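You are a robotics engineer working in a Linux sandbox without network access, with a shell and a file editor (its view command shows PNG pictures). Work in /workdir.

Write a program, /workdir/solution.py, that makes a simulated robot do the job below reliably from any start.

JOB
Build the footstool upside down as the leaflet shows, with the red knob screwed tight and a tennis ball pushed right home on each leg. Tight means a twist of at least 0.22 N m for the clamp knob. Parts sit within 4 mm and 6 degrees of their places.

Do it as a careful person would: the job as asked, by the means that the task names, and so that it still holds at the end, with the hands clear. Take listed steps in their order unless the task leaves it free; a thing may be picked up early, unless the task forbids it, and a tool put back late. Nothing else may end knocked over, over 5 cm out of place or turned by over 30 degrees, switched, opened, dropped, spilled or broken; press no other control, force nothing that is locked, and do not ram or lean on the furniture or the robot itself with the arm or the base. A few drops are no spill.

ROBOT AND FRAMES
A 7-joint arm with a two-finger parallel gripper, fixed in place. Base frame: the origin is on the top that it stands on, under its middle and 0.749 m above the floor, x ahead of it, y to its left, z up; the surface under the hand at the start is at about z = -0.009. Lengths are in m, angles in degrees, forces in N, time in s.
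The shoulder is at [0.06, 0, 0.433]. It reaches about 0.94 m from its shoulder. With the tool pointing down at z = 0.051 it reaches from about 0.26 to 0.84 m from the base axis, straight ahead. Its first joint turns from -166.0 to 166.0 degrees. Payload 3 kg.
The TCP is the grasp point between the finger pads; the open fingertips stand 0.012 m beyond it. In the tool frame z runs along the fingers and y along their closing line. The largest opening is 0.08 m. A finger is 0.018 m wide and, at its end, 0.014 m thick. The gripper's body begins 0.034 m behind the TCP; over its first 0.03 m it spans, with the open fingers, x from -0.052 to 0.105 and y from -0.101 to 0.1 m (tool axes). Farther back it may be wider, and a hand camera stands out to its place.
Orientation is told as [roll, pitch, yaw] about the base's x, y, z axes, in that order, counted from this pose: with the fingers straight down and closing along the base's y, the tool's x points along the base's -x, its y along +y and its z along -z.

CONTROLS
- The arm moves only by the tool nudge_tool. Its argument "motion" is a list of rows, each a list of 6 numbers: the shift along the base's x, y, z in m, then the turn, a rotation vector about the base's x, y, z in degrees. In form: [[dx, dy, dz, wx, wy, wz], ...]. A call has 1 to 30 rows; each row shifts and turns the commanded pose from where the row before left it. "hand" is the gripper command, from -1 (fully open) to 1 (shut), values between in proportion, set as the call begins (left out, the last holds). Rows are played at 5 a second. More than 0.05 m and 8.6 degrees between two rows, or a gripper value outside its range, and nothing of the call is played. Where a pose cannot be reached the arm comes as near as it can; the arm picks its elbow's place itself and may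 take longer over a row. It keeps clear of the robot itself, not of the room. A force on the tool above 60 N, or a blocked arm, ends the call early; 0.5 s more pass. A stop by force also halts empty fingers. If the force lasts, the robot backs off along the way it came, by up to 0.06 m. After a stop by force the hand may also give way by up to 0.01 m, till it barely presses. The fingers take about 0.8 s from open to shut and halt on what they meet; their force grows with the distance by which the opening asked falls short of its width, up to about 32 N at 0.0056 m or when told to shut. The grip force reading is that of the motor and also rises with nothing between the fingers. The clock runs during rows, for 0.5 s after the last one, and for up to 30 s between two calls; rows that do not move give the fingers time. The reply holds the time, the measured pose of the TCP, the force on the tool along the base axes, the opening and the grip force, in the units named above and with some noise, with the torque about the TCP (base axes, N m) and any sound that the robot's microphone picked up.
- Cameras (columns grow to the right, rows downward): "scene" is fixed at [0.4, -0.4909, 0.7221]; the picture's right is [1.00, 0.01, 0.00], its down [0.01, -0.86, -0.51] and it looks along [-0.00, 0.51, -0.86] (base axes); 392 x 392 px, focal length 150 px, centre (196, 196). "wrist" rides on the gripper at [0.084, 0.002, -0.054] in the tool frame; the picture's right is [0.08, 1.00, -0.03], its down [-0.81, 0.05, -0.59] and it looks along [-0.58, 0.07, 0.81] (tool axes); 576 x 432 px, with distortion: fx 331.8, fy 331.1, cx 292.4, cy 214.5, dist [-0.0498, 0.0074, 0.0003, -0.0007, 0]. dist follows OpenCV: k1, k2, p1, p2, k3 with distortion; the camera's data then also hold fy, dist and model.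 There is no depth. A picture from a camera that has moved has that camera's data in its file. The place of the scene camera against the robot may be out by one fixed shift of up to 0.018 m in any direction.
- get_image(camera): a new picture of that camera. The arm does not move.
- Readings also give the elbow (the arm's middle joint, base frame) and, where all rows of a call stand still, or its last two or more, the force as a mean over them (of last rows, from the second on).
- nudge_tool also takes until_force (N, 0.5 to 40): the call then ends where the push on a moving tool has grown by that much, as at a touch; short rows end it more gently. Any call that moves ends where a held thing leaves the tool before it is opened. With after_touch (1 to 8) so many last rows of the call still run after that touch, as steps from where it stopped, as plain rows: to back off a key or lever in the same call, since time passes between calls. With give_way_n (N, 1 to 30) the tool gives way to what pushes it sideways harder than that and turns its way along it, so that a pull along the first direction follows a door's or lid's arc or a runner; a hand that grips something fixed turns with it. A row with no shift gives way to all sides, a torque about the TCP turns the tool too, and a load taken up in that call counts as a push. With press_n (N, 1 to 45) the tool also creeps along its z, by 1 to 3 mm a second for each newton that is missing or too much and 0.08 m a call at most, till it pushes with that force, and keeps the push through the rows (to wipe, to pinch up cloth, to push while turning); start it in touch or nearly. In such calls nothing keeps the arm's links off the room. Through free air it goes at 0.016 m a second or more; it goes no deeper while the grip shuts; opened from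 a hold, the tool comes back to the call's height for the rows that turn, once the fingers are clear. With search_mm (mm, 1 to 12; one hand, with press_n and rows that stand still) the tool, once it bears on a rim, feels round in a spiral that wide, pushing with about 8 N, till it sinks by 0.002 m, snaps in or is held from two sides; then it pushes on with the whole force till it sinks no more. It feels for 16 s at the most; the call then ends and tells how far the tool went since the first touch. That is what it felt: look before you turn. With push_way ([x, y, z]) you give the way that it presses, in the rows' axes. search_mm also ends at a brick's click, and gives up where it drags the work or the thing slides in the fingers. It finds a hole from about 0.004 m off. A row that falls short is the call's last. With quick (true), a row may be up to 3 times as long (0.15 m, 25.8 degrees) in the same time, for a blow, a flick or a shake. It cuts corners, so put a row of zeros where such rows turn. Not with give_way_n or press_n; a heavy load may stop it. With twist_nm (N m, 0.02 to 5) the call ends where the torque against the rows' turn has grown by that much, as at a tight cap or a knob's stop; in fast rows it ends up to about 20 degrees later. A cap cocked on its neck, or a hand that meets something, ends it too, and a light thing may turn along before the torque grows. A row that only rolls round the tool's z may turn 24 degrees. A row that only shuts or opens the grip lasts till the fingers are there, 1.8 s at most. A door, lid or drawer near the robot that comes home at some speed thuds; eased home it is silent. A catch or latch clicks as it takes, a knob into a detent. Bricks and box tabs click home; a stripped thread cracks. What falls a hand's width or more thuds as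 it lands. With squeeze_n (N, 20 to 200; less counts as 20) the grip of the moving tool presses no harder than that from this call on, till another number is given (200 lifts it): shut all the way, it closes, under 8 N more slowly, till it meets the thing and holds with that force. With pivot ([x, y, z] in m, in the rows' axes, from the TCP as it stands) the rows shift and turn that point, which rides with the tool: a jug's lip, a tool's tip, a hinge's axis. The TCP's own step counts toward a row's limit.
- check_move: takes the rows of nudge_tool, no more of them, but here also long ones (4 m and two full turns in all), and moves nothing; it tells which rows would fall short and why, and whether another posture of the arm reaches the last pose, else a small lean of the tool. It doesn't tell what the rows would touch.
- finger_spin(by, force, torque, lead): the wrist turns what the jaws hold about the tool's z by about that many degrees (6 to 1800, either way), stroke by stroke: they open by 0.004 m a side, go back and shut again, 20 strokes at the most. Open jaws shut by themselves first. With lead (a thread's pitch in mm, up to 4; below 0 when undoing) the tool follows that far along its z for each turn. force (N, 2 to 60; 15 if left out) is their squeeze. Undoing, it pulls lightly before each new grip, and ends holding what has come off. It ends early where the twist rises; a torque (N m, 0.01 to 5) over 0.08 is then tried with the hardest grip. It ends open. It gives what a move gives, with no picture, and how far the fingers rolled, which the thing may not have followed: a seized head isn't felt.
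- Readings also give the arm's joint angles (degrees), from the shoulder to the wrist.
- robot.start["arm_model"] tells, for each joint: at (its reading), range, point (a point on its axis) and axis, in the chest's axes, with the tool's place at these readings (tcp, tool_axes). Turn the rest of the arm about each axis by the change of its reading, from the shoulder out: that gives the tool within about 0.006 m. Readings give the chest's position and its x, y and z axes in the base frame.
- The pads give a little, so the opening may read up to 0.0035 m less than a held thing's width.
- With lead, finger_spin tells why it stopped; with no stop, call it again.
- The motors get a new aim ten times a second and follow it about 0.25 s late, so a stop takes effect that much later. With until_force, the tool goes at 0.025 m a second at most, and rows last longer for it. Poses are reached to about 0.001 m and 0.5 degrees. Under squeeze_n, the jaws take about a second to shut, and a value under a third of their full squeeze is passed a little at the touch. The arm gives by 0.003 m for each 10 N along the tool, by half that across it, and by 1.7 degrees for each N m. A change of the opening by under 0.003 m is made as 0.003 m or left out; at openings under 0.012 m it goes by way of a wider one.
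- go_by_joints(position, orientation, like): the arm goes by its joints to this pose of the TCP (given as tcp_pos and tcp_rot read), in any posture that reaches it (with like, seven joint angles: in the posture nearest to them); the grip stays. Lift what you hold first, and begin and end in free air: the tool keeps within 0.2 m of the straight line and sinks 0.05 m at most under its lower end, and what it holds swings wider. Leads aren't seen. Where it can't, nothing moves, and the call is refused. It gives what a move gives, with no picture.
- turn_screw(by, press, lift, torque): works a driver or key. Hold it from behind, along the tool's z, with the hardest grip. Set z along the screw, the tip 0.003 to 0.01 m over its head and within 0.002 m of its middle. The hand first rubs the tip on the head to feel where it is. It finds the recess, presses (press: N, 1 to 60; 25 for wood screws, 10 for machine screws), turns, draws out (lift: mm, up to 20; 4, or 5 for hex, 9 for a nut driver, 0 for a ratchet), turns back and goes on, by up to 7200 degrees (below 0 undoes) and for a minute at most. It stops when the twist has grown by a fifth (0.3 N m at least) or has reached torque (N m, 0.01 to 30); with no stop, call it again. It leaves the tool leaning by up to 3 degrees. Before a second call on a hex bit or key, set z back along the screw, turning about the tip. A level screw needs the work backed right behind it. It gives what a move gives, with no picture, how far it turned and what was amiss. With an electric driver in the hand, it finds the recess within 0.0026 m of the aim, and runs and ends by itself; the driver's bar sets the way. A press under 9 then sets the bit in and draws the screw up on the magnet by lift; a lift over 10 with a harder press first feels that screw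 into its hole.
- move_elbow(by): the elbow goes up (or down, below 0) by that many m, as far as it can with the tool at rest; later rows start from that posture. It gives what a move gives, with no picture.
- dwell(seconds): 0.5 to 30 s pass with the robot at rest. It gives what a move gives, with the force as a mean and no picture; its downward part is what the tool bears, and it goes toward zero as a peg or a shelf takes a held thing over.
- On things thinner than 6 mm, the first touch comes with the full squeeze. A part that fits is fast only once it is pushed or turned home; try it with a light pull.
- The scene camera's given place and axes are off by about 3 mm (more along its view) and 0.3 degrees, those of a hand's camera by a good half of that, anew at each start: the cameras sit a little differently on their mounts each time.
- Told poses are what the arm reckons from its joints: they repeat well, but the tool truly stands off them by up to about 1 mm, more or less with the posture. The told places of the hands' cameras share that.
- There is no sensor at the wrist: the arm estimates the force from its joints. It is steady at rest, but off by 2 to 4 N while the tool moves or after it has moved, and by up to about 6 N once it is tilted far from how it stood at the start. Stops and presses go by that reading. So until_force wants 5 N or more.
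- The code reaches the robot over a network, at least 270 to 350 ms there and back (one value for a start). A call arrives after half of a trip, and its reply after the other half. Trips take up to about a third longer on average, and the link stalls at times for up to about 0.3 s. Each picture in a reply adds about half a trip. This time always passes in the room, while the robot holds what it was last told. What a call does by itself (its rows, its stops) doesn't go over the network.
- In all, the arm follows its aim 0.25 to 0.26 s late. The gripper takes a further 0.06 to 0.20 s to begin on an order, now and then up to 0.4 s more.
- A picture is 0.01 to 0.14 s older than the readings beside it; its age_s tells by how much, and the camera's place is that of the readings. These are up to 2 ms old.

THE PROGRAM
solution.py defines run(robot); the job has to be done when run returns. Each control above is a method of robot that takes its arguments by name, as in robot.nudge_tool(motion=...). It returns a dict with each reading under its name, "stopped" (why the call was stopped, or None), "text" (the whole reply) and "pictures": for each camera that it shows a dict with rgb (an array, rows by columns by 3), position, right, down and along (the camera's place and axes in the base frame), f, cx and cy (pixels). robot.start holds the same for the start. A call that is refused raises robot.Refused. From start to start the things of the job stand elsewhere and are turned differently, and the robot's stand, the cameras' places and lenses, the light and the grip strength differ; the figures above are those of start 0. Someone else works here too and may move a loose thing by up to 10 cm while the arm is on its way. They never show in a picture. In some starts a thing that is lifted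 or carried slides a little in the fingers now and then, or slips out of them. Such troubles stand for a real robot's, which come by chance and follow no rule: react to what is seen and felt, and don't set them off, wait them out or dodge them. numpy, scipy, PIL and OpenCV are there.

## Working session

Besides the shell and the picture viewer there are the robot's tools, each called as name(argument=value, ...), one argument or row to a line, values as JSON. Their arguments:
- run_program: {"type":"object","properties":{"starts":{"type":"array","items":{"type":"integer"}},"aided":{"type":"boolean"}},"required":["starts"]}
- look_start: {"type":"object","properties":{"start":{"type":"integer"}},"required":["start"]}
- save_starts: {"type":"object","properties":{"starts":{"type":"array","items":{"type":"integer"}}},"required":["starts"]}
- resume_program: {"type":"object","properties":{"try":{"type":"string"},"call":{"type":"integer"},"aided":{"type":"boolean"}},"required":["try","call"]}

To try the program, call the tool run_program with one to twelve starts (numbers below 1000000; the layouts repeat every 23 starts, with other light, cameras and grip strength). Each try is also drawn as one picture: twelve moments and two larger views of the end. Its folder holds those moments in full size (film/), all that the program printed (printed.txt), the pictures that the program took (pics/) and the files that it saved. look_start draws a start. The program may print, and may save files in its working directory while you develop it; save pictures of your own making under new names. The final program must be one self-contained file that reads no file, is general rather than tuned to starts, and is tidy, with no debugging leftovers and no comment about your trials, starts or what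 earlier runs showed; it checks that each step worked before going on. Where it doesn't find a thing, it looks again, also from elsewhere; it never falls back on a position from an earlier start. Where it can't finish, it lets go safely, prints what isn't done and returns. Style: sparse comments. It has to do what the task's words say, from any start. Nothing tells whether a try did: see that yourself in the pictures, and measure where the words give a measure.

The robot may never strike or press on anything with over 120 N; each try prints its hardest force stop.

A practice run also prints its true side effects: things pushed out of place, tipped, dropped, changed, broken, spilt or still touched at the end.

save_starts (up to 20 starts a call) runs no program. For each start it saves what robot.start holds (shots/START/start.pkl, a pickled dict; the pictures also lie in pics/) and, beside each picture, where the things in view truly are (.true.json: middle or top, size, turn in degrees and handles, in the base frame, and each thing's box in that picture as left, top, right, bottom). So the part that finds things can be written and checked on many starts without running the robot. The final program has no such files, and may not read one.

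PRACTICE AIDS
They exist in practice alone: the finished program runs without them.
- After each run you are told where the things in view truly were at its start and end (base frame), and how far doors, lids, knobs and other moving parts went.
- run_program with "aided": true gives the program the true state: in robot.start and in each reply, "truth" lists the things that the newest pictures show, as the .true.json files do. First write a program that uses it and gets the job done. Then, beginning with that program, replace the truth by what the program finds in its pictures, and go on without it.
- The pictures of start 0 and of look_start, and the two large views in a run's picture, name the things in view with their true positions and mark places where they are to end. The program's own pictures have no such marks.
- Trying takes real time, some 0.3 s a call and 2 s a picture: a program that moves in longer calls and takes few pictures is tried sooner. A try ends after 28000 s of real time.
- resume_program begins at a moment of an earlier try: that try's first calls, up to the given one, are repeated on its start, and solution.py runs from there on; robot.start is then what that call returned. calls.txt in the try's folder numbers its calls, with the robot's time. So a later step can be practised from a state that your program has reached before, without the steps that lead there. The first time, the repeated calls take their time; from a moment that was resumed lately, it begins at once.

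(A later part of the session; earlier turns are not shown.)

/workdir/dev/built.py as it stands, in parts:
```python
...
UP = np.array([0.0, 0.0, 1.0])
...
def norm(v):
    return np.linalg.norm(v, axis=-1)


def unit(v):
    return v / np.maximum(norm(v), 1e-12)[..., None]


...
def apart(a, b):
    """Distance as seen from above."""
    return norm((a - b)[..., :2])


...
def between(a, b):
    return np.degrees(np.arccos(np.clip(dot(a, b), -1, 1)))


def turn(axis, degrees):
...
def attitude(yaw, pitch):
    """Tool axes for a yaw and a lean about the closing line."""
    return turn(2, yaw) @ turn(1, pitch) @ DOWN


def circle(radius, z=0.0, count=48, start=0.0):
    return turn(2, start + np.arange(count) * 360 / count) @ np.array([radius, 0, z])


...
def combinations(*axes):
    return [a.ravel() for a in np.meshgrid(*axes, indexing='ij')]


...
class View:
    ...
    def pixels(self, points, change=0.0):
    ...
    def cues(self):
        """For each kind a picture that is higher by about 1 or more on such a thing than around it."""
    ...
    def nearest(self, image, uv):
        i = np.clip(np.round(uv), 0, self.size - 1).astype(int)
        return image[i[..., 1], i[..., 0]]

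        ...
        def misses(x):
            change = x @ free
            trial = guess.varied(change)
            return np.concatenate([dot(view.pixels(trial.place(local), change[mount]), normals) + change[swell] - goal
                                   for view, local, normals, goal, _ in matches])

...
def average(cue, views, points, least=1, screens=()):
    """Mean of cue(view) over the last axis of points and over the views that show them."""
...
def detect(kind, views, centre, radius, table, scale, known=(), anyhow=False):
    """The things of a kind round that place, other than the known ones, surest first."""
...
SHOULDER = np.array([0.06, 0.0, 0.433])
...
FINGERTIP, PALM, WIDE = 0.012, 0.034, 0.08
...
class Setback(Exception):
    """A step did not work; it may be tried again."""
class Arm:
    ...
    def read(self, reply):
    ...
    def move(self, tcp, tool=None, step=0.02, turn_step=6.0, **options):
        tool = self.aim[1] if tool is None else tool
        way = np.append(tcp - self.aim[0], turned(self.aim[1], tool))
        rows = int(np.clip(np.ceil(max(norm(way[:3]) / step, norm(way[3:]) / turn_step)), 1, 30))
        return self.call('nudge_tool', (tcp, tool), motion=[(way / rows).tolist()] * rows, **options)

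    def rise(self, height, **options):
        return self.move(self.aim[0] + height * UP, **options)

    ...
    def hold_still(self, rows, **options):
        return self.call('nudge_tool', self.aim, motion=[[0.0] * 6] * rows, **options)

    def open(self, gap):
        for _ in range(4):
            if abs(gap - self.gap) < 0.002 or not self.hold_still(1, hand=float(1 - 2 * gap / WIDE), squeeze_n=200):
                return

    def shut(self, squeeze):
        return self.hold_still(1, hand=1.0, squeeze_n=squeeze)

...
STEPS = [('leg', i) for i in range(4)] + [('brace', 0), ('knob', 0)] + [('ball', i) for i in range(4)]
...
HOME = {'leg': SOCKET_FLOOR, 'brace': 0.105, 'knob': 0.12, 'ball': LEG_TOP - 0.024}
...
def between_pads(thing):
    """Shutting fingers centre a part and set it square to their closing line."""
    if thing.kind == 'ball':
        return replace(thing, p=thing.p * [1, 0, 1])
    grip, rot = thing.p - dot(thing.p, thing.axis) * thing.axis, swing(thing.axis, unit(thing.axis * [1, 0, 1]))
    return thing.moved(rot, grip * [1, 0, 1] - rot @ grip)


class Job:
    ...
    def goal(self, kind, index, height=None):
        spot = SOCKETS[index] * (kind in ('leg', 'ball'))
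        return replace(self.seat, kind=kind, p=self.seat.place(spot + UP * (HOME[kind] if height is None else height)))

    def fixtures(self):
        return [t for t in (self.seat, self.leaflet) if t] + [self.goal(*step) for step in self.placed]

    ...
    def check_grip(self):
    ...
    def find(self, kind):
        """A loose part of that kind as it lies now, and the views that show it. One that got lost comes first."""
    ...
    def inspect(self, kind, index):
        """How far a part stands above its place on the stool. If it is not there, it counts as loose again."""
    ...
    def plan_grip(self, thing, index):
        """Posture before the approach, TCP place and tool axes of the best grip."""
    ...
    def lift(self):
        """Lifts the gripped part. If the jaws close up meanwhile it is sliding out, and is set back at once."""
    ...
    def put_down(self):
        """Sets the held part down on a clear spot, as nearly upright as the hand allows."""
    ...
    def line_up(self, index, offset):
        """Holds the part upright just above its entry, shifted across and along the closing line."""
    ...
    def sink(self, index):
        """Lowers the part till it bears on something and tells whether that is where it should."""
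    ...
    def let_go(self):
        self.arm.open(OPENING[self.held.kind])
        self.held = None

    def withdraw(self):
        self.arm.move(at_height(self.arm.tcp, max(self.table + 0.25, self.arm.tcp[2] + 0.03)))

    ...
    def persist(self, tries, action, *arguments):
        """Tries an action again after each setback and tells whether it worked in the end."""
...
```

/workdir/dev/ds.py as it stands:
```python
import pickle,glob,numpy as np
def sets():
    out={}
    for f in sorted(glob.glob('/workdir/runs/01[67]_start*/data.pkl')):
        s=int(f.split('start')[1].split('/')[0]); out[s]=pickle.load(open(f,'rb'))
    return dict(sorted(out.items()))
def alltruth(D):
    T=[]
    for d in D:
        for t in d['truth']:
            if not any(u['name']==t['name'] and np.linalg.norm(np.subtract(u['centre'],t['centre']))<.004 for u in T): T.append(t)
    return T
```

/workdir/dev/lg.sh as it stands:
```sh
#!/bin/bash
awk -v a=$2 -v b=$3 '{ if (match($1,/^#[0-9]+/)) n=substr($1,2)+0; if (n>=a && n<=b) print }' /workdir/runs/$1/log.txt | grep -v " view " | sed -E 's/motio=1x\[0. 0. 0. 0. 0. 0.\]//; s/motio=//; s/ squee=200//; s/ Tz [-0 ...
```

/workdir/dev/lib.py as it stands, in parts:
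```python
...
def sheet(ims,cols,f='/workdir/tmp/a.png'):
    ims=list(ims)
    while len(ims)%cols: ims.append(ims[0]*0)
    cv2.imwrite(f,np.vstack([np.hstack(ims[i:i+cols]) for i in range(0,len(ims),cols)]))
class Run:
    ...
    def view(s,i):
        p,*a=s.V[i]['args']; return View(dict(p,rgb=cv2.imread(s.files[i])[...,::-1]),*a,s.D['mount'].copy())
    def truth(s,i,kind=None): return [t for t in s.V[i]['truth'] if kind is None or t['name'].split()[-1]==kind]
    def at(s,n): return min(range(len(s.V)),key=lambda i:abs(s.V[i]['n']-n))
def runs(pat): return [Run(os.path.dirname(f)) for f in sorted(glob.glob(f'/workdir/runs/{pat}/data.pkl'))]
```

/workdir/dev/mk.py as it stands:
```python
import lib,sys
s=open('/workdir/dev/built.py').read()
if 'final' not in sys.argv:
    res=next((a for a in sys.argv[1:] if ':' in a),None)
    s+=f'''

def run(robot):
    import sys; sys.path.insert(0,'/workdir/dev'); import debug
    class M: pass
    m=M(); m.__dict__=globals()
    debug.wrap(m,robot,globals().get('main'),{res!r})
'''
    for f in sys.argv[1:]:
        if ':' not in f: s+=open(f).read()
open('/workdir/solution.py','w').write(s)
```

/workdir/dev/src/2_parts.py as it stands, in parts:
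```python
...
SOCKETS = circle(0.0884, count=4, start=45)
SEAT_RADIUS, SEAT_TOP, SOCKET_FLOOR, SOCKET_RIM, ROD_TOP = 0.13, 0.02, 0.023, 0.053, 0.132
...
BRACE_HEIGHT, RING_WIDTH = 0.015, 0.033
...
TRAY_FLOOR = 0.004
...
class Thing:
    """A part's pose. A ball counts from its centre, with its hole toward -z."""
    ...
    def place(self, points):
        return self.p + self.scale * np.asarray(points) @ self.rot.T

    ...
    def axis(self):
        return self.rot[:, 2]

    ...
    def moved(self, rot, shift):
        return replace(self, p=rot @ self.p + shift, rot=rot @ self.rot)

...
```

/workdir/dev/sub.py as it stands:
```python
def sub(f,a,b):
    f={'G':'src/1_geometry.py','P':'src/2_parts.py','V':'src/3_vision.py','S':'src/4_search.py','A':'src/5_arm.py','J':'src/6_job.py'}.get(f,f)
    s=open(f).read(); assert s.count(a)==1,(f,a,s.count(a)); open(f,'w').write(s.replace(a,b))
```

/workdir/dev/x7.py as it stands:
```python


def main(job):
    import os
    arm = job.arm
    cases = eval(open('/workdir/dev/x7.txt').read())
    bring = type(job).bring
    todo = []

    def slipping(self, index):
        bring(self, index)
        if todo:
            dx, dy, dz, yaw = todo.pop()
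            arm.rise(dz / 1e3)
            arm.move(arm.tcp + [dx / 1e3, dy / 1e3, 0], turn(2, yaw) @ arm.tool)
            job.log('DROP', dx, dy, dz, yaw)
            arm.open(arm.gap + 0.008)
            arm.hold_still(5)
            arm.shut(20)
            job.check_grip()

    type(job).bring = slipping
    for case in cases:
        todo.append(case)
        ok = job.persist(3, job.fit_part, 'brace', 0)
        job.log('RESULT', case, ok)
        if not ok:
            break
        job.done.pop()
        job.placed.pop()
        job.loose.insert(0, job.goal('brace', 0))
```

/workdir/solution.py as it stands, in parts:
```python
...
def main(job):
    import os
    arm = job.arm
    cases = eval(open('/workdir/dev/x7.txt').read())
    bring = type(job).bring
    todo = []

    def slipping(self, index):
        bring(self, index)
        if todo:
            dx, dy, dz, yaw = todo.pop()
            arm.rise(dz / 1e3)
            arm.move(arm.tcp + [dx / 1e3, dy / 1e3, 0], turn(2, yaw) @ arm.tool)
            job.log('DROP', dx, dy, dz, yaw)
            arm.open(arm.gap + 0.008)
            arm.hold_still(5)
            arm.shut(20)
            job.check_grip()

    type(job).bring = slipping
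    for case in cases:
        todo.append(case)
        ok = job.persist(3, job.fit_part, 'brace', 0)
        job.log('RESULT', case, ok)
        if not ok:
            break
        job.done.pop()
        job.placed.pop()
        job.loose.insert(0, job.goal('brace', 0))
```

resume_program(
  try="049_start236",
  call=134,
  aided=true,
)

```text
start 236: the program ran to its end; ended at 583 s after 117 calls; force stops 0; side effects: fs brace was dropped, not set down; picture: runs/050_start236/film.png
truly, at the start (base frame, m): footstool leg middle [0.79, 0.207, 0.073], turned -20.0 degrees; footstool leg middle [0.09, 0.245, 0.073], turned 108.0 degrees; footstool leg middle [0.725, 0.206, 0.073], turned 135.0 degrees; footstool leg middle [0.061, 0.274, 0.073], turned 98.0 degrees; cross brace middle [0.18, 0.341, 0.006], turned -143.0 degrees; tennis ball middle [0.771, 0.285, 0.027], turned 9.0 degrees; tennis ball middle [0.678, 0.284, 0.027], turned 89.0 degrees; tennis ball middle [0.769, 0.377, 0.027], turned -175.0 degrees; tennis ball middle [0.677, 0.376, 0.027], turned 140.0 degrees; clamp knob middle [0.19, 0.207, 0.009], turned -42.0 degrees; brace tray middle [0.164, 0.318, 0.009], turned 148.0 degrees; footstool seat middle [0.457, 0.267, 0.059], turned -118.0 degrees
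truly, at the end (base frame, m): footstool leg middle [0.539, 0.292, 0.091], turned -8.0 degrees; footstool leg middle [0.376, 0.243, 0.091], turned 69.0 degrees; footstool leg middle [0.481, 0.186, 0.091], turned -174.0 degrees; footstool leg middle [0.433, 0.349, 0.091], turned 20.0 degrees; cross brace middle [0.458, 0.268, 0.103], turned 151.0 degrees; tennis ball middle [0.771, 0.285, 0.027], turned 9.0 degrees; tennis ball middle [0.678, 0.284, 0.027], turned 89.0 degrees; tennis ball middle [0.769, 0.377, 0.027], turned -175.0 degrees; tennis ball middle [0.677, 0.376, 0.027], turned 140.0 degrees; clamp knob middle [0.191, 0.207, 0.009], turned -42.0 degrees
```

```bash
cd /workdir/dev && ./lg.sh 050_start236 134 260 150 | grep -v "view\|go_by" | head -120
```

```text
 #135 nudge hand=-1.0 -> [457.2 267.2 257.2] [0. 0. 151.3] F [-1. -1.3 1.6] gap 80.0 ['thud'] 
 FOUND knob [190.6 206.9 -0.8] s0.96 tool [0.3 -0.4 -0.8] tilt 0.0/0
 FOUND ball [677.1 283. 26.6] s1.00 tool [-0.1 -1.4 -0.9] tilt 0.0/0
 FOUND ball [676.2 375.8 26.5] s0.98 tool [0.4 -0.8 -0.8] tilt 0.0/0
 FOUND knob [190.8 207. -0.8] s0.94 tool [0.4 -0.2 -0.6] tilt 0.0/0
 FOUND ball [677.8 283.5 26.2] s1.00 tool [-0.1 -0.3 -0.7] tilt 0.0/0
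 FOUND ball [676.4 376. 26.1] s1.00 tool [0.3 -0.6 -0.3] tilt 0.0/0
 FOUND ball [769.9 284.5 26.1] s0.96 tool [-0.1 -1.1 -0.5] tilt 0.0/0
 FOUND ball [768.7 377.1 26. ] s0.94 tool [0.3 -0.3 -0.2] tilt 0.0/0
PRINT Setback: the brace is nowhere to be seen.
 #171 nudge 4x[2.6 -26.7 53.8 ] -> [92.6 -368.6 607.5] [0.2 34.7 -85.1] F [1. 0.3 3.1] gap 80.0 
STEP brace 0 at #171 cpu 28
 FOUND ball [676.1 375.7 25.8] s0.90 tool [0.4 -0.9 -0.1] tilt 0.0/0
 FOUND knob [191. 207.1 -0.8] s1.00 tool [0. -0.1 -0.7] tilt 0.0/0
 FOUND ball [677.4 283.3 26.5] s0.99 tool [-0.9 0. -0.8] tilt 0.0/0
 FOUND ball [675.7 375.6 26.6] s0.96 tool [-1.2 -0.6 -0.9] tilt 0.0/0
 FOUND ball [769.1 284.4 26.7] s0.89 tool [-1.8 -0.9 -1. ] tilt 0.0/0
 FOUND knob [190.8 206.9 -0.9] s0.95 tool [0.3 -0.2 -0.6] tilt 0.0/0
 FOUND ball [677.7 283.5 26.2] s1.00 tool [-0.2 -0.3 -0.7] tilt 0.0/0
 FOUND ball [676.6 375.9 26. ] s1.00 tool [0.1 -0.4 -0.3] tilt 0.0/0
 FOUND ball [770.2 284.7 25.8] s0.96 tool [-0.1 -0.8 -0.2] tilt 0.0/0
 FOUND ball [769. 377.1 25.8] s0.93 tool [0.1 -0. -0. ] tilt 0.0/0
PRINT Setback: the brace is nowhere to be seen.
 #211 nudge 4x[2.2 -27. 53.6 ] -> [92.7 -370.4 607.6] [-0.1 35. -85.2] F [-0.5 -1.2 0.7] gap 80.0 
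STEP brace 0 at #211 cpu 56
 FOUND knob [190.6 207.2 -1.1] s1.00 tool [-0. 0.4 -0.5] tilt 0.0/0
 FOUND ball [677.4 283.4 26.3] s1.00 tool [0.8 0.5 -0.6] tilt 0.0/0
 FOUND ball [675.8 375.8 26.6] s0.98 tool [0.5 1.1 -0.9] tilt 0.0/0
 FOUND ball [768. 376.9 26.3] s0.89 tool [0.4 0.9 -0.6] tilt 0.0/0
 FOUND knob [190.6 206.8 -1.2] s0.98 tool [0.1 -0.5 -0.4] tilt 0.0/0
 FOUND ball [677.7 283.4 26.2] s1.00 tool [-0.2 -0.4 -0.7] tilt 0.0/0
 FOUND ball [676.5 376. 25.9] s1.00 tool [0.2 -0.5 -0.1] tilt 0.0/0
 FOUND ball [769.9 284.6 26. ] s0.98 tool [-0.1 -1.1 -0.4] tilt 0.0/0
 FOUND ball [769.2 377.2 25.8] s0.96 tool [0.2 0.2 0. ] tilt 0.0/0
PRINT Setback: the brace is nowhere to be seen.
 #250 nudge 3x[2.6 -26.9 53.5 ] -> [92.9 -369.4 607.7] [-0.1 34.9 -85.1] F [2.3 -1.2 2. ] gap 80.0 
RESULT (14, 0, 60, 0) False
END [('leg', 0), ('leg', 1), ('leg', 2), ('leg', 3)]
```

```bash
cd /workdir/dev && python3 - <<'E'
from sub import sub
sub('J','''self.goal(*step).p) > 0.015:''','''self.goal(*step).p) > 0.04:''')
E
for d in ../runs/045_*; do echo $d $(grep -m1 "STEP brace" $d/log.txt) $(grep "CAL" $d/log.txt | tail -1 | cut -c1-36); done;  echo "[(-40,25,10,0),(14,0,60,0),(-5,22,60,8),(25,25,50,-15),(-50,10,40,20)]" > x7.txt;  python3 mk.py x7.py 045_start236:120
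```

```text
../runs/045_start230 STEP brace 0 at #138 cpu 70 CAL seat [ 323.7 -103. -9.5] s1.
../runs/045_start231
../runs/045_start233 STEP brace 0 at #127 cpu 60 CAL seat [541.7 422.7 -11.4] s1.00
../runs/045_start234 STEP brace 0 at #126 cpu 59 CAL seat [507.2 155.5 -5.7] s1.00
../runs/045_start235 STEP brace 0 at #126 cpu 56 CAL seat [306.3 279.1 -1.8] s1.00
../runs/045_start236 STEP brace 0 at #120 cpu 60 CAL seat [457.3 267.3 -4.7] s0.99
../runs/045_start237 STEP brace 0 at #137 cpu 67 CAL seat [ 332.6 -104.6 -9. ] s1.
../runs/045_start240 STEP brace 0 at #127 cpu 58 CAL seat [301.8 601.7 -6.4] s1.00
../runs/045_start242 STEP brace 0 at #127 cpu 60 CAL seat [543.1 387.7 -2.3] s0.99
../runs/045_start243 STEP brace 0 at #124 cpu 54 CAL seat [511.9 82.5 -5.9] s1.00
../runs/045_start244 STEP brace 0 at #136 cpu 57 CAL seat [319.7 -97.2 -1.1] s1.00
../runs/045_start38 STEP brace 0 at #138 cpu 60 CAL seat [ 314.2 -117.4 -0.4] s1.
```

resume_program(
  try="045_start236",
  call=120,
  aided=true,
)

```text
start 236: the program ran to its end; ended at 639 s after 162 calls; force stops 0; side effects: none; picture: runs/051_start236/film.png
truly, at the start (base frame, m): footstool leg middle [0.79, 0.207, 0.073], turned -20.0 degrees; footstool leg middle [0.09, 0.245, 0.073], turned 108.0 degrees; footstool leg middle [0.725, 0.206, 0.073], turned 135.0 degrees; footstool leg middle [0.061, 0.274, 0.073], turned 98.0 degrees; cross brace middle [0.18, 0.341, 0.006], turned -143.0 degrees; tennis ball middle [0.771, 0.285, 0.027], turned 9.0 degrees; tennis ball middle [0.678, 0.284, 0.027], turned 89.0 degrees; tennis ball middle [0.769, 0.377, 0.027], turned -175.0 degrees; tennis ball middle [0.677, 0.376, 0.027], turned 140.0 degrees; clamp knob middle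 [0.19, 0.207, 0.009], turned -42.0 degrees; brace tray middle [0.164, 0.318, 0.009], turned 148.0 degrees; footstool seat middle [0.457, 0.267, 0.059], turned -118.0 degrees
truly, at the end (base frame, m): footstool leg middle [0.539, 0.292, 0.091], turned -8.0 degrees; footstool leg middle [0.376, 0.243, 0.091], turned 69.0 degrees; footstool leg middle [0.481, 0.186, 0.091], turned -174.0 degrees; footstool leg middle [0.433, 0.349, 0.091], turned 20.0 degrees; cross brace middle [0.458, 0.268, 0.103], turned 62.0 degrees; tennis ball middle [0.771, 0.285, 0.027], turned 9.0 degrees; tennis ball middle [0.678, 0.284, 0.027], turned 89.0 degrees; tennis ball middle [0.769, 0.377, 0.027], turned -175.0 degrees; tennis ball middle [0.677, 0.376, 0.027], turned 140.0 degrees; clamp knob middle [0.191, 0.207, 0.009], turned -42.0 degrees
```

```bash
cd /workdir/dev && ./lg.sh 051_start236 132 260 150 | grep -v "view\|go_by\|FOUND [bk][an]" | head -60
```

```text
 #132 nudge 7x[0. 0. 65. ] -> [179.3 340.6 75.8] [0. -0.3 -142.6] F [-0.1 -1.5 -2. ] gap 40.8 
 GOT brace [179.4 340.9 -1.6] s0.96 tool [0.6 0.3 65.4] tilt 0.0/0
 #133 nudge 11x[144.2 7.9 90.3 0.5 1.3 -33. ] -> [323.3 348.6 167. ] [-0.8 -0.9 -175.7] F [0.5 -0.4 -0.8] gap 40.8 
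 #135 nudge 12x[134. -82.2 120.8 -1.2 -0.6 -32.8] -> [458. 267. 287.7] [-0.1 -0.5 151.5] F [2.4 0.4 0.5] gap 40.8 
 #136 nudge 5x[-0. 0. -80. ] -> [458.1 267.4 207.2] [0.2 -0.2 151.6] F [2. 1.9 0.6] gap 40.8 
 SEAT True seat [457.2 267.2 -4.7] s1.00 tool [0.1 -0.3 0.2] tilt 0.0/0
 HELD brace [457.7 267.6 194.3] s0.96 tool [-0.5 -0.4 0.5] tilt 0.2/0
 #138 nudge 1x[0. 0. 10. ] -> [457.3 267.1 216.8] [0.3 -0.2 151.6] F [0.8 1.2 -0.3] gap 40.8 
 #139 nudge 3x[-40.3 25. -0.4 -0.3 0.1 0.2] -> [416.9 292.1 216.3] [0.2 -0.2 151.6] F [1.1 -0.9 -0.9] gap 40.8 
DROP -40 25 10 0
 #140 nudge hand=-0.22 -> [417.3 291.9 216.5] [0.2 -0.2 151.5] F [0.7 -1. 0.5] gap 48.8 ['thud'] 
 #141 nudge 5x[0. 0. 0. ] -> [417.3 291.9 216.5] [0.2 -0.2 151.5] F [0.9 -1. 0.5] gap 48.8 
 #142 nudge hand=1.0 squee=20 -> [417.1 292. 216.8] [0.2 -0.2 151.5] F [0.7 -1.3 0. ] gap 0.0 
PRINT Setback: the brace slipped out of the fingers.
 #143 nudge 3x[0. -0. 60. ] -> [417.4 291.5 277.3] [0.2 -0.1 151.6] F [1.1 -2.5 1.4] gap 0.0 
STEP brace 0 at #143 cpu 4
 #144 nudge hand=-1.0 -> [417.4 291.5 276.9] [0.2 -0.2 151.5] F [0.9 -2.4 1.3] gap 79.6 
 FOUND brace [416.1 291.1 16.9] s0.93 tool [-0.1 0.1 0.8] tilt 0.0/0
 #149 nudge hand=-0.5 -> [344.7 265. 204.9] [-0.1 0.3 15. ] F [1.4 -1.5 1. ] gap 59.6 
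 #153 nudge 1x[-0. 0.1 0.4 ] -> [379.5 415.6 68.7] [0.1 47.9 106.7] F [1.5 2.8 2.1] gap 59.6 
 #154 nudge 16x[13.2 -44.4 -41.7 ] until=8 -> [391.1 374.3 31.4] [-0.5 47.9 106.4] F [1.1 -0.6 -0.3] gap 59.6 row 16: 
 #155 nudge hand=1.0 squee=36 -> [391. 374.4 31.2] [-0.3 47.9 106.5] F [0.2 -0.4 -1. ] gap 31.0 
 #156 nudge 7x[0. 0. 65. ] -> [390.5 374. 95.7] [0.2 48. 106.5] F [2.1 1.3 -2.4] gap 31.0 
 GOT brace [416.1 290.9 17.2] s0.95 tool [-47.8 -1.2 43.5] tilt 0.0/0
 #157 nudge 7x[-0.3 -0.6 119.4 -0.3 0.4 -0.5] -> [390.2 373.7 215.1] [0.7 48.2 106.3] F [0.6 2.6 -1.4] gap 31.0 
 #158 nudge 17x[149.9 -81.5 17.5 3.8 0.8 -89.6] -> [540.6 292.1 233.3] [0.2 47.9 16.8] F [4.1 0.3 0.7] gap 31.0 
 #159 nudge 2x[0. -0. -25. ] -> [540.8 292.8 207.5] [0.5 48.1 17.1] F [4.4 1.2 0.2] gap 31.0 
 SEAT True seat [456.9 267.4 -4.7] s0.99 tool [-0.2 0.5 0.1] tilt 0.0/0
 HELD brace [457.2 267.8 193.8] s0.95 tool [-0.1 -0.3 -0.1] tilt 0.4/1
 #161 nudge 1x[-0.3 0.2 -14.4 ] -> [540.8 292.6 193.5] [0.5 48.1 17.1] F [3.6 -0.7 0.3] gap 31.0 
 #162 nudge 30x[0. 0. -91.5 ] until=8 -> [541.5 293. 109.9] [-0.3 48.3 16.4] F [3.6 -0.2 1.9] gap 31.0 row 30: 
 LETGO brace [457.9 268. 96.5] s0.95 tool [0.5 0. -0.4] tilt 0.4/0
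 #163 nudge hand=-0.5 -> [540.4 293.1 109.7] [0.4 48.1 17. ] F [2.6 0.2 1.3] gap 60.0 
 #164 nudge 7x[-1.1 0.1 135.4 ] -> [538.5 292.7 245.1] [0.4 48. 17. ] F [2.2 -0.8 2.4] gap 60.0 
 SEAT True seat [457.2 267.4 -4.7] s1.00 tool [-0.4 0.3 -0. ] tilt 0.0/0
 INSPECT brace 0 -0.1
RESULT (-40, 25, 10, 0) True
STEP brace 0 at #165 cpu 8
 #166 nudge hand=-1.0 -> [538.6 292.7 244.8] [0.4 48.1 17. ] F [2.2 -0.9 2.4] gap 80.0 
PRINT Setback: the brace is nowhere to be seen.
 #202 nudge 4x[2.1 -27.5 53.5 ] -> [92. -369.7 608.1] [0.1 34.9 -85.1] F [1.1 -1.3 0.9] gap 80.0 
STEP brace 0 at #202 cpu 34
PRINT Setback: the brace is nowhere to be seen.
 #242 nudge 3x[3.1 -27.3 53.3 ] -> [93.1 -369.7 607.3] [-0.1 35.1 -84.9] F [3.2 -0.1 4.2] gap 80.0 
STEP brace 0 at #242 cpu 60
```

```bash
cd /workdir/dev && python3 - <<'E'
from sub import sub
sub('J','''    def fetch(self, kind, index):
        """Picks up a part of that kind and returns it as it lay."""
        arm = self.arm
        arm.open(WIDE)
        thing, views = self.find(kind)
        q, tcp, tool = self.plan_grip(thing, index)
''','''    def seize(self, thing, views, index):
        arm, kind = self.arm, thing.kind
        q, tcp, tool = self.plan_grip(thing, index)
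''')
sub('J','''        self.loose.remove(thing)
        self.misses.pop()
        if kind in ('brace', 'knob') and thing.tilt < 3 and thing.p[2] < self.table + 2 * TRAY_FLOOR:
            self.clearings.append(thing.p)
        self.held = between_pads(fine.moved(arm.tool.T, -arm.tcp @ arm.tool))
        self.lift()
        return fine
''','''        self.loose.remove(thing)
        self.misses.pop()
        self.held = between_pads(fine.moved(arm.tool.T, -arm.tcp @ arm.tool))

    def fetch(self, kind, index):
        """Picks up a part of that kind and returns it as it lay."""
        self.arm.open(WIDE)
        thing, views = self.find(kind)
        self.seize(thing, views, index)
        if kind in ('brace', 'knob') and thing.tilt < 3 and thing.p[2] < self.table + 2 * TRAY_FLOOR:
            self.clearings.append(thing.p)
        self.lift()
        return thing
''')
sub('J','''            self.placed.append(step)
            raise Setback''','''            self.placed.append(step)
            self.fallen = thing.kind != 'knob'
            raise Setback''')
sub('J','''        self.setbacks = 0  # in the present step
''','''        self.fallen = False  # the last part reached the stool by slipping out of the fingers
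        self.setbacks = 0  # in the present step
''')
sub('J','''            if self.sink(index):
                self.let_go()
                self.placed.append((kind, index))
                self.withdraw()
                return
        self.line_up(index, (0, 0))
        self.put_down()
        raise Setback(f'the {kind} did not go on')
''','''            if self.sink(index):
                return self.leave(index)
        self.line_up(index, (0, 0))
        self.put_down()
        raise Setback(f'the {kind} did not go on')

    def reseat(self, kind, index):
        """A part that fell into its place may have jammed, so it is lifted a little and lowered again."""
        self.fallen = False
        self.arm.open(WIDE)
        thing = self.goal(kind, index, HOME[kind] + self.inspect(kind, index))
        self.placed.remove((kind, index))
        self.loose.append(thing)
        try:
            self.seize(thing, [], index)
        except Setback:
            self.placed.append((kind, index))
            self.loose.remove(thing)
            raise
        self.arm.rise(0.02, step=0.005)
        self.sink(index)
        self.leave(index)
''')
sub('J','''    def insert(self, kind, index):
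''','''    def leave(self, index):
        self.placed.append((self.held.kind, index))
        self.let_go()
        self.withdraw()

    def insert(self, kind, index):
''')
sub('J','''            self.insert(kind, index)
        self.inspect(kind, index)
''','''            self.insert(kind, index)
        elif self.fallen:
            self.reseat(kind, index)
        self.inspect(kind, index)
''')
E
cat > x7.py <<'E'


def main(job):
    arm = job.arm
    cases = eval(open('/workdir/dev/x7.txt').read())
    bring = type(job).bring
    last = cases[-1][0]

    def slipping(self, index):
        bring(self, index)
        if cases and cases[0][0] == (self.held.kind, index):
            _, dx, dy, dz, yaw = cases.pop(0)
            arm.rise(dz / 1e3)
            arm.move(arm.tcp + [dx / 1e3, dy / 1e3, 0], turn(2, yaw) @ arm.tool)
            job.log('DROP', dx, dy, dz, yaw)
            arm.open(arm.gap + 0.008)
            arm.hold_still(5)
            arm.shut(20)
            job.setbacks = 0
            job.check_grip()

    type(job).bring = slipping
    for step in STEPS[len(job.done):STEPS.index(last) + 1]:
        ok = job.persist(4, job.fit_part, *step)
        job.log('RESULT', step, ok)
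        if not ok:
            break
E
echo "[(('brace',0),14,0,60,0),(('brace',0),-5,22,60,8),(('brace',0),25,25,50,-15),(('brace',0),-50,10,40,20),(('brace',0),0,0,20,0)]" > x7.txt;  python3 mk.py x7.py 045_start243:124
```

```text
(no output)
```

resume_program(
  try="045_start243",
  call=124,
  aided=true,
)

```text
start 243: the program ran to its end; ended at 946 s after 269 calls; force stops 0; side effects: fs brace was dropped, not set down; picture: runs/052_start243/film.png
truly, at the start (base frame, m): footstool leg middle [0.82, 0.283, 0.075], turned -71.0 degrees; footstool leg middle [0.364, -0.158, 0.075], turned 174.0 degrees; footstool leg middle [0.773, 0.235, 0.075], turned -58.0 degrees; footstool leg middle [0.319, -0.209, 0.075], turned 52.0 degrees; cross brace middle [0.264, -0.069, 0.006], turned -139.0 degrees; tennis ball middle [0.749, 0.327, 0.028], turned -169.0 degrees; tennis ball middle [0.681, 0.259, 0.028], turned -88.0 degrees; tennis ball middle [0.681, 0.395, 0.028], turned 40.0 degrees; tennis ball middle [0.613, 0.327, 0.028], turned -179.0 degrees; clamp knob middle [0.397, -0.126, 0.009], turned -65.0 degrees; footstool seat middle [0.512, 0.081, 0.06], turned -151.0 degrees; tennis ball tray middle [0.705, 0.303, 0.008], turned -135.0 degrees; brace tray middle [0.292, -0.095, 0.008], turned -132.0 degrees
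truly, at the end (base frame, m): footstool leg middle [0.596, 0.057, 0.094], turned -83.0 degrees; footstool leg middle [0.426, 0.106, 0.094], turned -156.0 degrees; footstool leg middle [0.487, -0.004, 0.094], turned -58.0 degrees; footstool leg middle [0.536, 0.166, 0.094], turned 171.0 degrees; cross brace middle [0.521, 0.101, 0.04], turned 150.0 degrees; tennis ball middle [0.749, 0.327, 0.028], turned -169.0 degrees; tennis ball middle [0.681, 0.259, 0.028], turned -88.0 degrees; tennis ball middle [0.681, 0.395, 0.028], turned 40.0 degrees; tennis ball middle [0.613, 0.327, 0.028], turned -179.0 degrees; clamp knob middle [0.393, -0.12, 0.009], turned -63.0 degrees; footstool seat middle [0.511, 0.081, 0.06], turned -151.0 degrees; tennis ball tray middle [0.705, 0.303, 0.008], turned -135.0 degrees; footstool leaflet middle [0.883, 0.129, 0.119], turned -134.0 degrees; brace tray middle [0.286, -0.091, 0.008], turned -128.0 degrees
```

```bash
cd /workdir/dev && grep -v "^  #\|FOUND [bk][an]\|STEP\|SEAT" ../runs/052_start243/log.txt | sed 's/tool \[[^]]*\]//' | cut -c1-150; cat sh.py | head -20
```

```text
 FOUND brace [264.3 -68.8  -2.3] s0.97 err [ 0.3  0.2 -0.8]  tilt 0.0/0 yaw 41.1/-139.0
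 GOT brace [264.3 -68.8  -2.3] s0.97 err [  2.3   0.2 -65.8]  tilt 0.0/0 yaw 41.1/-139.0 rel pitch -6 [ 1.6  0.  13.5]
 HELD brace [511.6  82.5 200.3] s0.96 err [ 0.6 -0.5 -0.2]  tilt 0.1/0 yaw 28.8/-152.0 rel [ 1.6  0.  13.5]
DROP 14 0 60 0
PRINT Setback: the brace slipped out of the fingers above its place.
PRINT Setback: the brace is not in its place.
 FOUND brace [576.1 139.8  33.6] s0.89 err [ 0.   1.4 -0.3]  tilt 18.1/18 yaw -56.6/-145.0
 FOUND brace [576.2 139.7  33.1] s0.92 err [ 0.1  1.4 -0.8]  tilt 18.1/18 yaw -144.7/-145.0
 GOT brace [576.2 139.7  33.1] s0.92 err [  0.1   1.4 -66.8]  tilt 18.1/18 yaw -144.7/-145.0 rel pitch 0 [88.2 -0.   9.5]
PUTDOWN brace
 LETGO brace [264.5 -68.7   4.6] s0.91 err [ 0.5  0.3 -0.9]  tilt 0.1/0 yaw 95.0/95.0
 FOUND brace [264.3 -68.3   1.4] s0.98 err [ 0.4  0.2 -1.1]  tilt 3.2/3 yaw 94.9/95.0
 GOT brace [264.3 -68.3   1.4] s0.98 err [  1.4   0.2 -65.1]  tilt 3.2/3 yaw 94.9/95.0 rel pitch -6 [ 0.1 -0.  11.4]
 HELD brace [511.9  82.3 200.2] s0.98 err [-0.1  0.3 -1.3]  tilt 0.2/0 yaw -151.3/-151.0 rel [ 0.1 -0.  11.4]
DROP -5 22 60 8
PRINT Setback: the brace slipped out of the fingers above its place.
PRINT Setback: the brace is not in its place.
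 FOUND brace [518.1 144.6  47.9] s0.90 err [-1.8 -1.7  5.7]  tilt 23.4/157 yaw 50.4/50.0
 FOUND brace [518.  144.8  48.1] s0.89 err [-1.9 -1.5  6. ]  tilt 23.3/157 yaw 50.4/50.0
 GOT brace [518.  144.8  48.1] s0.89 err [ -1.9  -0.5 -59. ]  tilt 23.3/157 yaw 50.4/50.0 rel pitch 48 [50.3 -0.  71.3]
 HELD brace [512.1  82.8 200.6] s0.85 err [0.1 0.8 8.1]  tilt 0.2/179 yaw 29.0/29.0 rel [50.3 -0.  71.3]
DROP 25 25 50 -15
PRINT Setback: the brace slipped out of the fingers above its place.
PRINT Setback: the brace is not in its place.
 FOUND brace [448.4 102.3  67.3] s0.74 err [-0.8  0.9  0.1]  tilt 39.3/39 yaw 85.2/175.0
 FOUND brace [449.6 102.5  67. ] s0.84 err [ 0.3  1.1 -0.2]  tilt 39.3/39 yaw -4.9/175.0
 GOT brace [449.6 102.5  67. ] s0.84 err [  0.3   1.1 -64.2]  tilt 39.3/39 yaw -4.9/175.0 rel pitch 48 [50.2 -0.  71.4]
 HELD brace [511.9  82.1 200.9] s0.84 err [-0.1  0.2 -0.6]  tilt 0.2/0 yaw -61.0/119.0 rel [50.2 -0.  71.4]
DROP -50 10 40 20
PRINT Setback: the brace slipped out of the fingers above its place.
PRINT Setback: the brace is not in its place.
 FOUND brace [519.9 102.3  31.8] s0.94 err [ 0.1  0.6 -0.8]  tilt 11.1/11 yaw -120.2/150.0
 FOUND brace [520.  102.3  31.9] s0.94 err [ 0.2  0.6 -0.8]  tilt 11.1/11 yaw -30.2/150.0
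PRINT Setback: something is in the way of the fingers at the brace.
 FOUND brace [519.7 102.2  31.8] s0.92 err [-0.1  0.5 -0.9]  tilt 11.0/11 yaw -120.2/150.0
 FOUND brace [519.9 102.2  32.2] s0.94 err [ 0.1  0.5 -0.5]  tilt 11.1/11 yaw 149.8/150.0
PRINT Setback: something is in the way of the fingers at the brace.
RESULT ('brace', 0) False
END [('leg', 0), ('leg', 1), ('leg', 2), ('leg', 3)]
from lib import *
import sys
ims=[]
for a in sys.argv[1:]:
    name,ns=a.split(':'); r=Run(name)
    for n in ns.split(','):
        i=r.at(int(n)); v=r.view(i); h=r.V[i]['held']
        ims.append(overlay(v,[Thing(**h).moved(v.tool,v.tcp)] if h else [],s=1,crop=False,size=(400,300)))
sheet(ims,min(3,len(ims)))
```

```bash
cd /workdir/dev; grep -n "DROP\|FOUND brace\|in the way" -B1 ../runs/052_start243/log.txt | grep "#" | cut -c1-200 | tail -22
```

```text
7-  #129 view 2
25-  #143 nudge motio=1x[13.6 -0.4  0.2 -0.   0.1 -0.1] -> t330 [525.6  82.4 274.6] [  0.1  -5.8 118.5] F [-3.3 -0.5 -4.7] Tz -0.13 gap 42.4   
57-  #167 view 13
69-  #175 view 16
101-  #200 view 19
125-  #219 nudge motio=2x[-4.6 22.1 -0.3  0.2 -0.   7.8] -> t524 [507.4 105.7 272. ] [  0.1  -5.7 -53.2] F [-4.2 -1.  -2.6] Tz -0.11 gap 42.4   
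157-  #243 view 30
167-  #249 view 33
188-  #263 nudge motio=3x[ 24.8  25.5  -0.6   0.2   0.1 -14.8] -> t636 [560.8 191.5 260.7] [ 0.  47.6 59. ] F [-2.  -3.5 -4.2] Tz -0.3 gap 32.4   
249-  #314 view 56
264-  #323 view 59
282-  #336 nudge motio=4x[-49.3   9.7  -0.3  -0.2   0.   19.9] -> t802 [487.1 175.3 251.1] [ 0.1 47.9 93.8] F [-1.1 -0.7 -4.4] Tz -0.1 gap 32.4   
313-  #360 view 70
323-  #366 view 73
334-  #372 nudge motio=16x[-22.5   2.6 -57.9   0.    0.1  -0. ] until=8 -> t896 [608.3 124.4  37.8] [ 8.4 19.7 17.1] F [-1.5 -2.4  1.9] Tz -0.2 gap 59.6 row 16:   
343-  #379 view 76
350-  #385 view 79
359-  #391 nudge motio=16x[-22.5   2.6 -58.2   0.    0.    0. ] until=8 -> t944 [608.5 124.2  37.7] [ 8.1 19.5 16.8] F [-2.8 -1.3  1.7] Tz -0.13 gap 59.6 row 16:   
```

```bash
cd /workdir/dev && ./lg.sh 052_start243 368 374 170 | grep -v view; cat > t30.py <<'E'
from lib import *
r=Run('052_start243')
ims=[]
for ns,c in (((245,247,249),[.518,.1448,.05]),((319,321,323),[.4496,.1025,.07]),((362,364,366),[.52,.1023,.035])):
    for n in ns:
        v=r.view(r.at(n)); uv=v.pixels(np.array(c))
        im=cv2.imread(r.files[r.at(n)])
        ims.append(cv2.resize(cv2.getRectSubPix(im,(100,100),tuple(uv)),(400,400),interpolation=cv2.INTER_CUBIC))
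sheet(ims,3)
E
python3 t30.py
```

```text
 #368 go_by [45 -4 -44 147 13 36 -99] -> [506. 28.6 282.6] [0. -10. 89.8] F [-2.2 -1.3 -0.8] gap 59.8 
 #369 go_by [31 22 -25 123 14 46 -57] -> [599.4 55.7 227.1] [6. 5.2 53.3] F [-3.1 -2. 0.5] gap 59.8 
 #370 go_by [17 48 -7 99 14 55 -15] -> [627.8 121.7 87.7] [8.5 19.5 17.1] F [-3.9 -1.8 -1.4] gap 59.8 
 #372 nudge 16x[-22.5 2.6 -57.9 0. 0.1 -0. ] until=8 -> [608.3 124.4 37.8] [8.4 19.7 17.1] F [-1.5 -2.4 1.9] gap 59.6 row 16: 
PRINT Setback: something is in the way of the fingers at the brace.
 #373 nudge 3x[16.9 -1.9 57.5 ] -> [625.4 122.5 95.2] [8.5 19.6 17.1] F [-1.8 -4.3 0.5] gap 59.8 
STEP brace 0 at #373 cpu 103
 #374 nudge hand=-1.0 -> [625.4 122.6 95. ] [8.5 19.6 17.2] F [-1.7 -4.2 0.7] gap 79.8 
```

View /workdir/tmp/a.png

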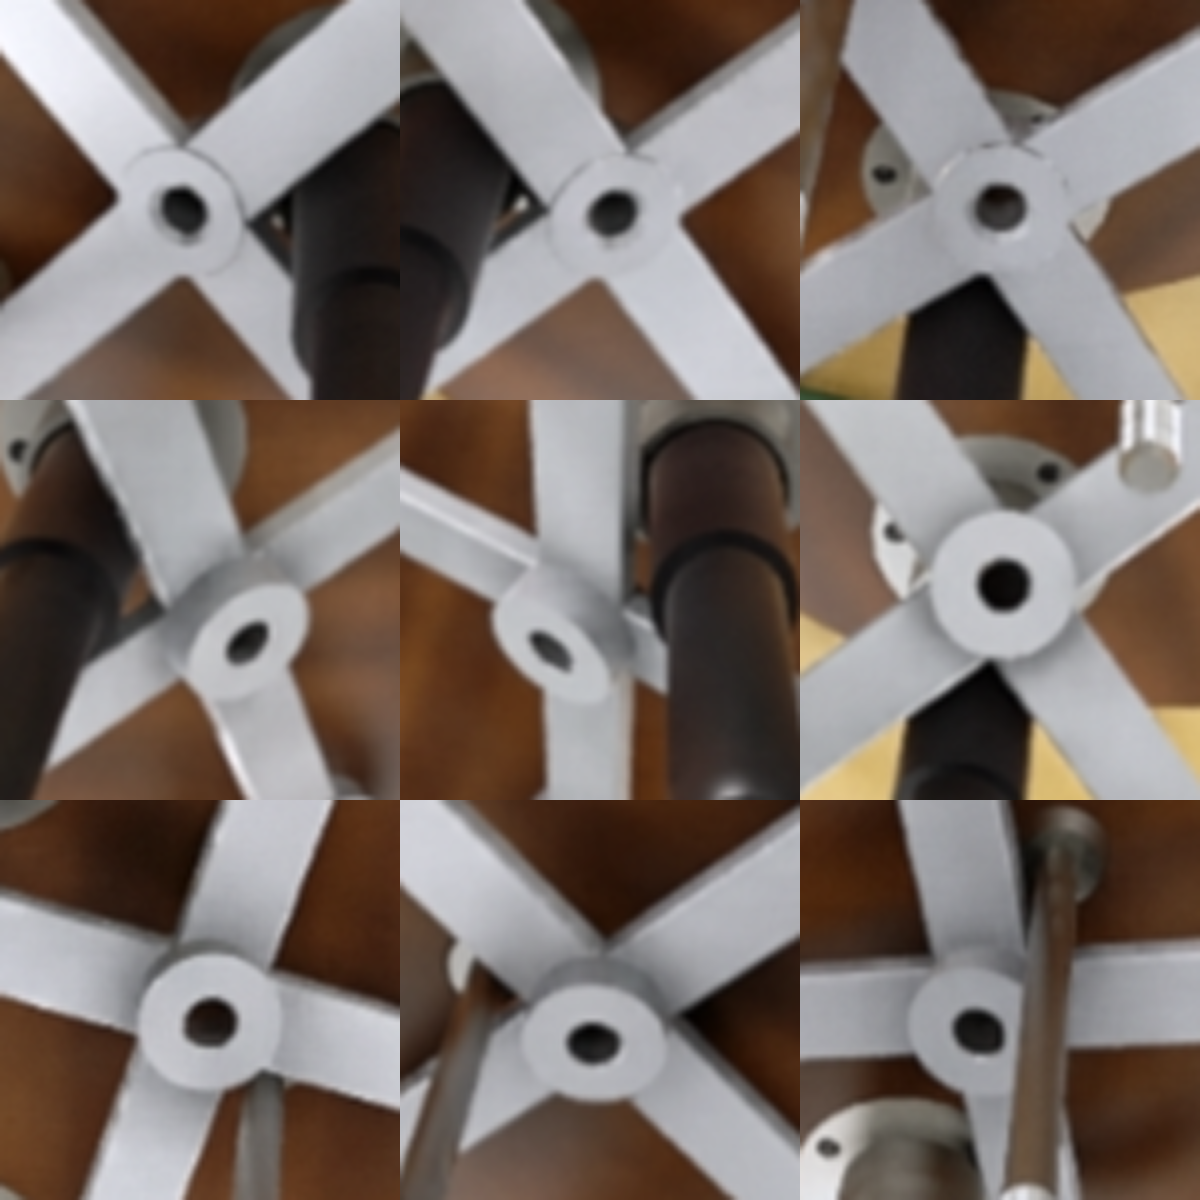

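```bash
cd /workdir/dev && cat > t31.py <<'E'
from lib import *
import sys
out=[]
for pat in sys.argv[1:]:
  for r in runs(pat):
    for s in r.D['stocks']:
        if len(s['views'])>7: continue
        T=[t for i in s['views'] for t in r.truth(i,'brace')]
        if not T or ('brace',0) in s['done'] or len(s['done'])!=4 or apart(np.array(T[0]['centre']),s['centre'])>.1: continue
        V=[r.view(i) for i in s['views']]; seat=Thing(**s['seat'])
        known=[seat,r.leaflet]+[replace(seat,kind='leg',p=seat.place(x+UP*SOCKET_FLOOR)) for x in SOCKETS]
        F=detect('brace',V,s['centre'],.2,seat.p[2],seat.scale,known,True)
        if not F: print(r.name,'missed',T[0]['tilt']); continue
        b=F[0]
        top,flush=(average(lambda v:v.cues['brace'].astype(float),V,b.place(circle(0.003,z)),1,known) for z in (BRACE_HEIGHT,0.007))
        out.append(f"{r.name[:3]}/{r.name[9:]}:{T[0]['tilt']}:{flush-top:.2f}")
print(' '.join(out))
E
timeout 560 python3 t31.py '052*' '051*' '045*' '041*' '036*'
```

```text
052_start243 missed 18
052_start243 missed 157
052_start243 missed 39
052_start243 missed 11
051_start236 missed 0
051_start236 missed 0
051_start236 missed 0
051_start236 missed 0
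051_start236 missed 0
051_start236 missed 0
045_start236 missed 0
045_start236 missed 0
045_start236 missed 0
045_start236 missed 0
052/243:0:1.49 052/243:18:1.46 052/243:18:1.32 052/243:3:1.21 052/243:157:-1.49 052/243:157:-1.73 052/243:39:1.28 052/243:39:1.25 052/243:11:1.50 052/243:11:1.59 052/243:11:1.26 052/243:11:1.37 051/236:0:1.91 051/236:0:1.74 045/230:0:1.56 045/233:0:1.40 045/234:0:0.91 045/235:0:0.85 045/236:0:1.82 045/236:0:2.54 045/236:0:1.91 045/236:0:1.99 045/236:0:1.31 045/236:0:1.91 045/236:0:2.02 045/236:0:1.89 045/236:0:1.91 045/237:0:1.40 045/240:0:1.13 045/242:0:1.14 045/243:0:1.46 045/244:0:1.62 045/38:0:1.27 041/100:0:1.71 041/100:0:1.75 041/123:0:1.46 041/134:0:0.81 041/147:0:1.32 041/25:0:1.51 041/31:0:1.45 041/32:0:2.05 041/34:0:1.71 041/34:0:0.71 041/38:0:1.24 041/38:0:1.36 041/41:0:0.68 036/35:0:1.60 036/35:3:1.96 036/36:0:1.43 036/37:0:1.44 036/38:0:1.26 036/39:0:1.42 036/40:0:1.41 036/41:0:0.72 036/43:0:1.29 036/44:0:1.58 036/45:0:1.22
```

```bash
cd /workdir/dev && python3 - <<'E'
from sub import sub
sub('S','''def with_hole(ball, views, others):''','''def with_hub(brace, views, others):
    """Turns the brace's pose over if its dark bore opens flush with the arms instead of on top of the hub."""
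    raised, flush = (average(lambda view: view.cues['brace'], views, brace.place(circle(0.003, z)), screens=others)
                     for z in (BRACE_HEIGHT, RING_HEIGHT))
    if flush > raised - 0.3:
        return brace
    return replace(brace, p=brace.place(UP * RING_HEIGHT), rot=brace.rot @ turn(0, 180))


def with_hole(ball, views, others):''')
sub('P','BRACE_HEIGHT, RING_WIDTH = 0.015, 0.033','BRACE_HEIGHT, RING_HEIGHT, RING_WIDTH = 0.015, 0.008, 0.032')
sub('P','[0], [0.008])','[0], [RING_HEIGHT])')
sub('S','''np.sum(view.nearest(cue(view), uv) * shown, -1), count''','''np.sum(view.nearest(cue(view), uv) * shown, -1, float), count''')
sub('J','''            unseen = [t for t in self.loose if t.kind == kind and''','''            if kind == anyhow == 'brace':
                found = [with_hub(t, views, self.fixtures()) for t in found]
            unseen = [t for t in self.loose if t.kind == kind and''')
sub('J','''        if kind == 'brace':
            frame, yaws, pitches = thing.rot, np.arange(0, 360, 90), np.arange(-12, 13, 3)
''','''        if by_ring:
            frame, yaws, pitches = thing.rot, np.arange(45, 360, 90), np.arange(-175, 180, 10)
            heights = [RING_HEIGHT / 2 + np.copysign(0.008, thing.axis[2])]
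        elif kind == 'brace':
            frame, yaws, pitches = thing.rot, np.arange(0, 360, 90), np.arange(-12, 13, 3)
''')
sub('J','''        sides = [-norm(SOCKETS[0]), norm(SOCKETS[0])] if by_ring else [0]
        heights, sides, yaws, pitches = combinations(heights, sides, yaws + 45 * by_ring, pitches * (1 + 3 * by_ring))
        tools = frame @ attitude(yaws, pitches)
        tcp = thing.place(np.outer(heights, UP) + sides[:, None] * turn(2, yaws)[:, :, 0])
        tcp += short * unit(SHOULDER - thing.p)
''','''        heights, yaws, pitches = combinations(heights, yaws, pitches)
        tools = frame @ attitude(yaws, pitches)
        rings = turn(2, yaws - 45 + 180 * (pitches < 0)) @ SOCKETS[0]
        tcp = thing.place(np.outer(heights, UP) + by_ring * rings) + short * unit(SHOULDER - thing.p)
''')
sub('J','''* (kind != 'brace')
        tcp[:, 2] += lift''','''* (kind != 'brace' or by_ring)
        tcp[:, 2] += lift''')
sub('J','''            cost += between(axes, -UP) * np.where(axes[:, 0] < 0, 0.5, 0.3) * (3 if kind == 'brace' else 1)
''','''            cost += between(axes, -UP) * np.where(axes[:, 0] < 0, 0.5, 0.3) * (3 if kind == 'brace' else 1)
            cost -= 2000 * by_ring * tcp[:, 2]
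''')
E
echo "[(('brace',0),-5,22,60,8),(('brace',0),0,0,20,0)]" > x7.txt; sed -i 's/^    last = cases\[-1\]\[0\]/    last = cases[-1][0]\n    cases = [c for c in cases if len(c) > 1]/' x7.py; grep -n "not in its place" -A2 ../runs/052_start243/log.txt | cut -c1-60; echo "[(('brace',0),0,0,20,0)]" > x7.txt
```

```text
43:PRINT Setback: the brace is not in its place.
44-  #156 nudge motio=4x[ 8.2  2.2 59.4  0.   0.   0. ] -> t
45-STEP brace 0 at #156 cpu 5
--
143:PRINT Setback: the brace is not in its place.
144-  #232 nudge motio=3x[13.8  8.4 57.4  0.   0.   0. ] -> 
145-STEP brace 0 at #232 cpu 29
--
206:PRINT Setback: the brace is not in its place.
207-  #276 nudge motio=4x[-2.2  8.1 59.4  0.   0.   0. ] -> 
208-STEP brace 0 at #276 cpu 48
--
300:PRINT Setback: the brace is not in its place.
301-  #349 nudge motio=4x[-2.2  7.9 59.4  0.   0.   0. ] -> 
302-STEP brace 0 at #349 cpu 88
```

```bash
cd /workdir/dev && cat x7.txt && grep -c "with_hub" src/*.py && python3 mk.py x7.py 052_start243:232
```

```text
[(('brace',0),0,0,20,0)]
src/1_geometry.py:0
src/2_parts.py:0
src/3_vision.py:0
src/4_search.py:1
src/5_arm.py:0
src/6_job.py:1
```

resume_program(
  try="052_start243",
  call=232,
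  aided=true,
)

```text
start 243: the program ran to its end; ended at 771 s after 98 calls; force stops 0; side effects: fs brace was dropped, not set down; picture: runs/053_start243/film.png
truly, at the start (base frame, m): footstool leg middle [0.82, 0.283, 0.075], turned -71.0 degrees; footstool leg middle [0.364, -0.158, 0.075], turned 174.0 degrees; footstool leg middle [0.773, 0.235, 0.075], turned -58.0 degrees; footstool leg middle [0.319, -0.209, 0.075], turned 52.0 degrees; cross brace middle [0.264, -0.069, 0.006], turned -139.0 degrees; tennis ball middle [0.749, 0.327, 0.028], turned -169.0 degrees; tennis ball middle [0.681, 0.259, 0.028], turned -88.0 degrees; tennis ball middle [0.681, 0.395, 0.028], turned 40.0 degrees; tennis ball middle [0.613, 0.327, 0.028], turned -179.0 degrees; clamp knob middle [0.397, -0.126, 0.009], turned -65.0 degrees; footstool seat middle [0.512, 0.081, 0.06], turned -151.0 degrees; tennis ball tray middle [0.705, 0.303, 0.008], turned -135.0 degrees; brace tray middle [0.292, -0.095, 0.008], turned -132.0 degrees
truly, at the end (base frame, m): footstool leg middle [0.596, 0.057, 0.094], turned -82.0 degrees; footstool leg middle [0.427, 0.106, 0.094], turned -157.0 degrees; footstool leg middle [0.487, -0.003, 0.094], turned -58.0 degrees; footstool leg middle [0.536, 0.166, 0.094], turned 169.0 degrees; cross brace middle [0.518, 0.144, 0.049], turned 50.0 degrees; tennis ball middle [0.681, 0.259, 0.028], turned -88.0 degrees; clamp knob middle [0.393, -0.12, 0.009], turned -63.0 degrees; tennis ball tray middle [0.705, 0.303, 0.008], turned -135.0 degrees; footstool seat middle [0.511, 0.081, 0.06], turned -151.0 degrees; footstool leaflet middle [0.883, 0.129, 0.119], turned -134.0 degrees
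```

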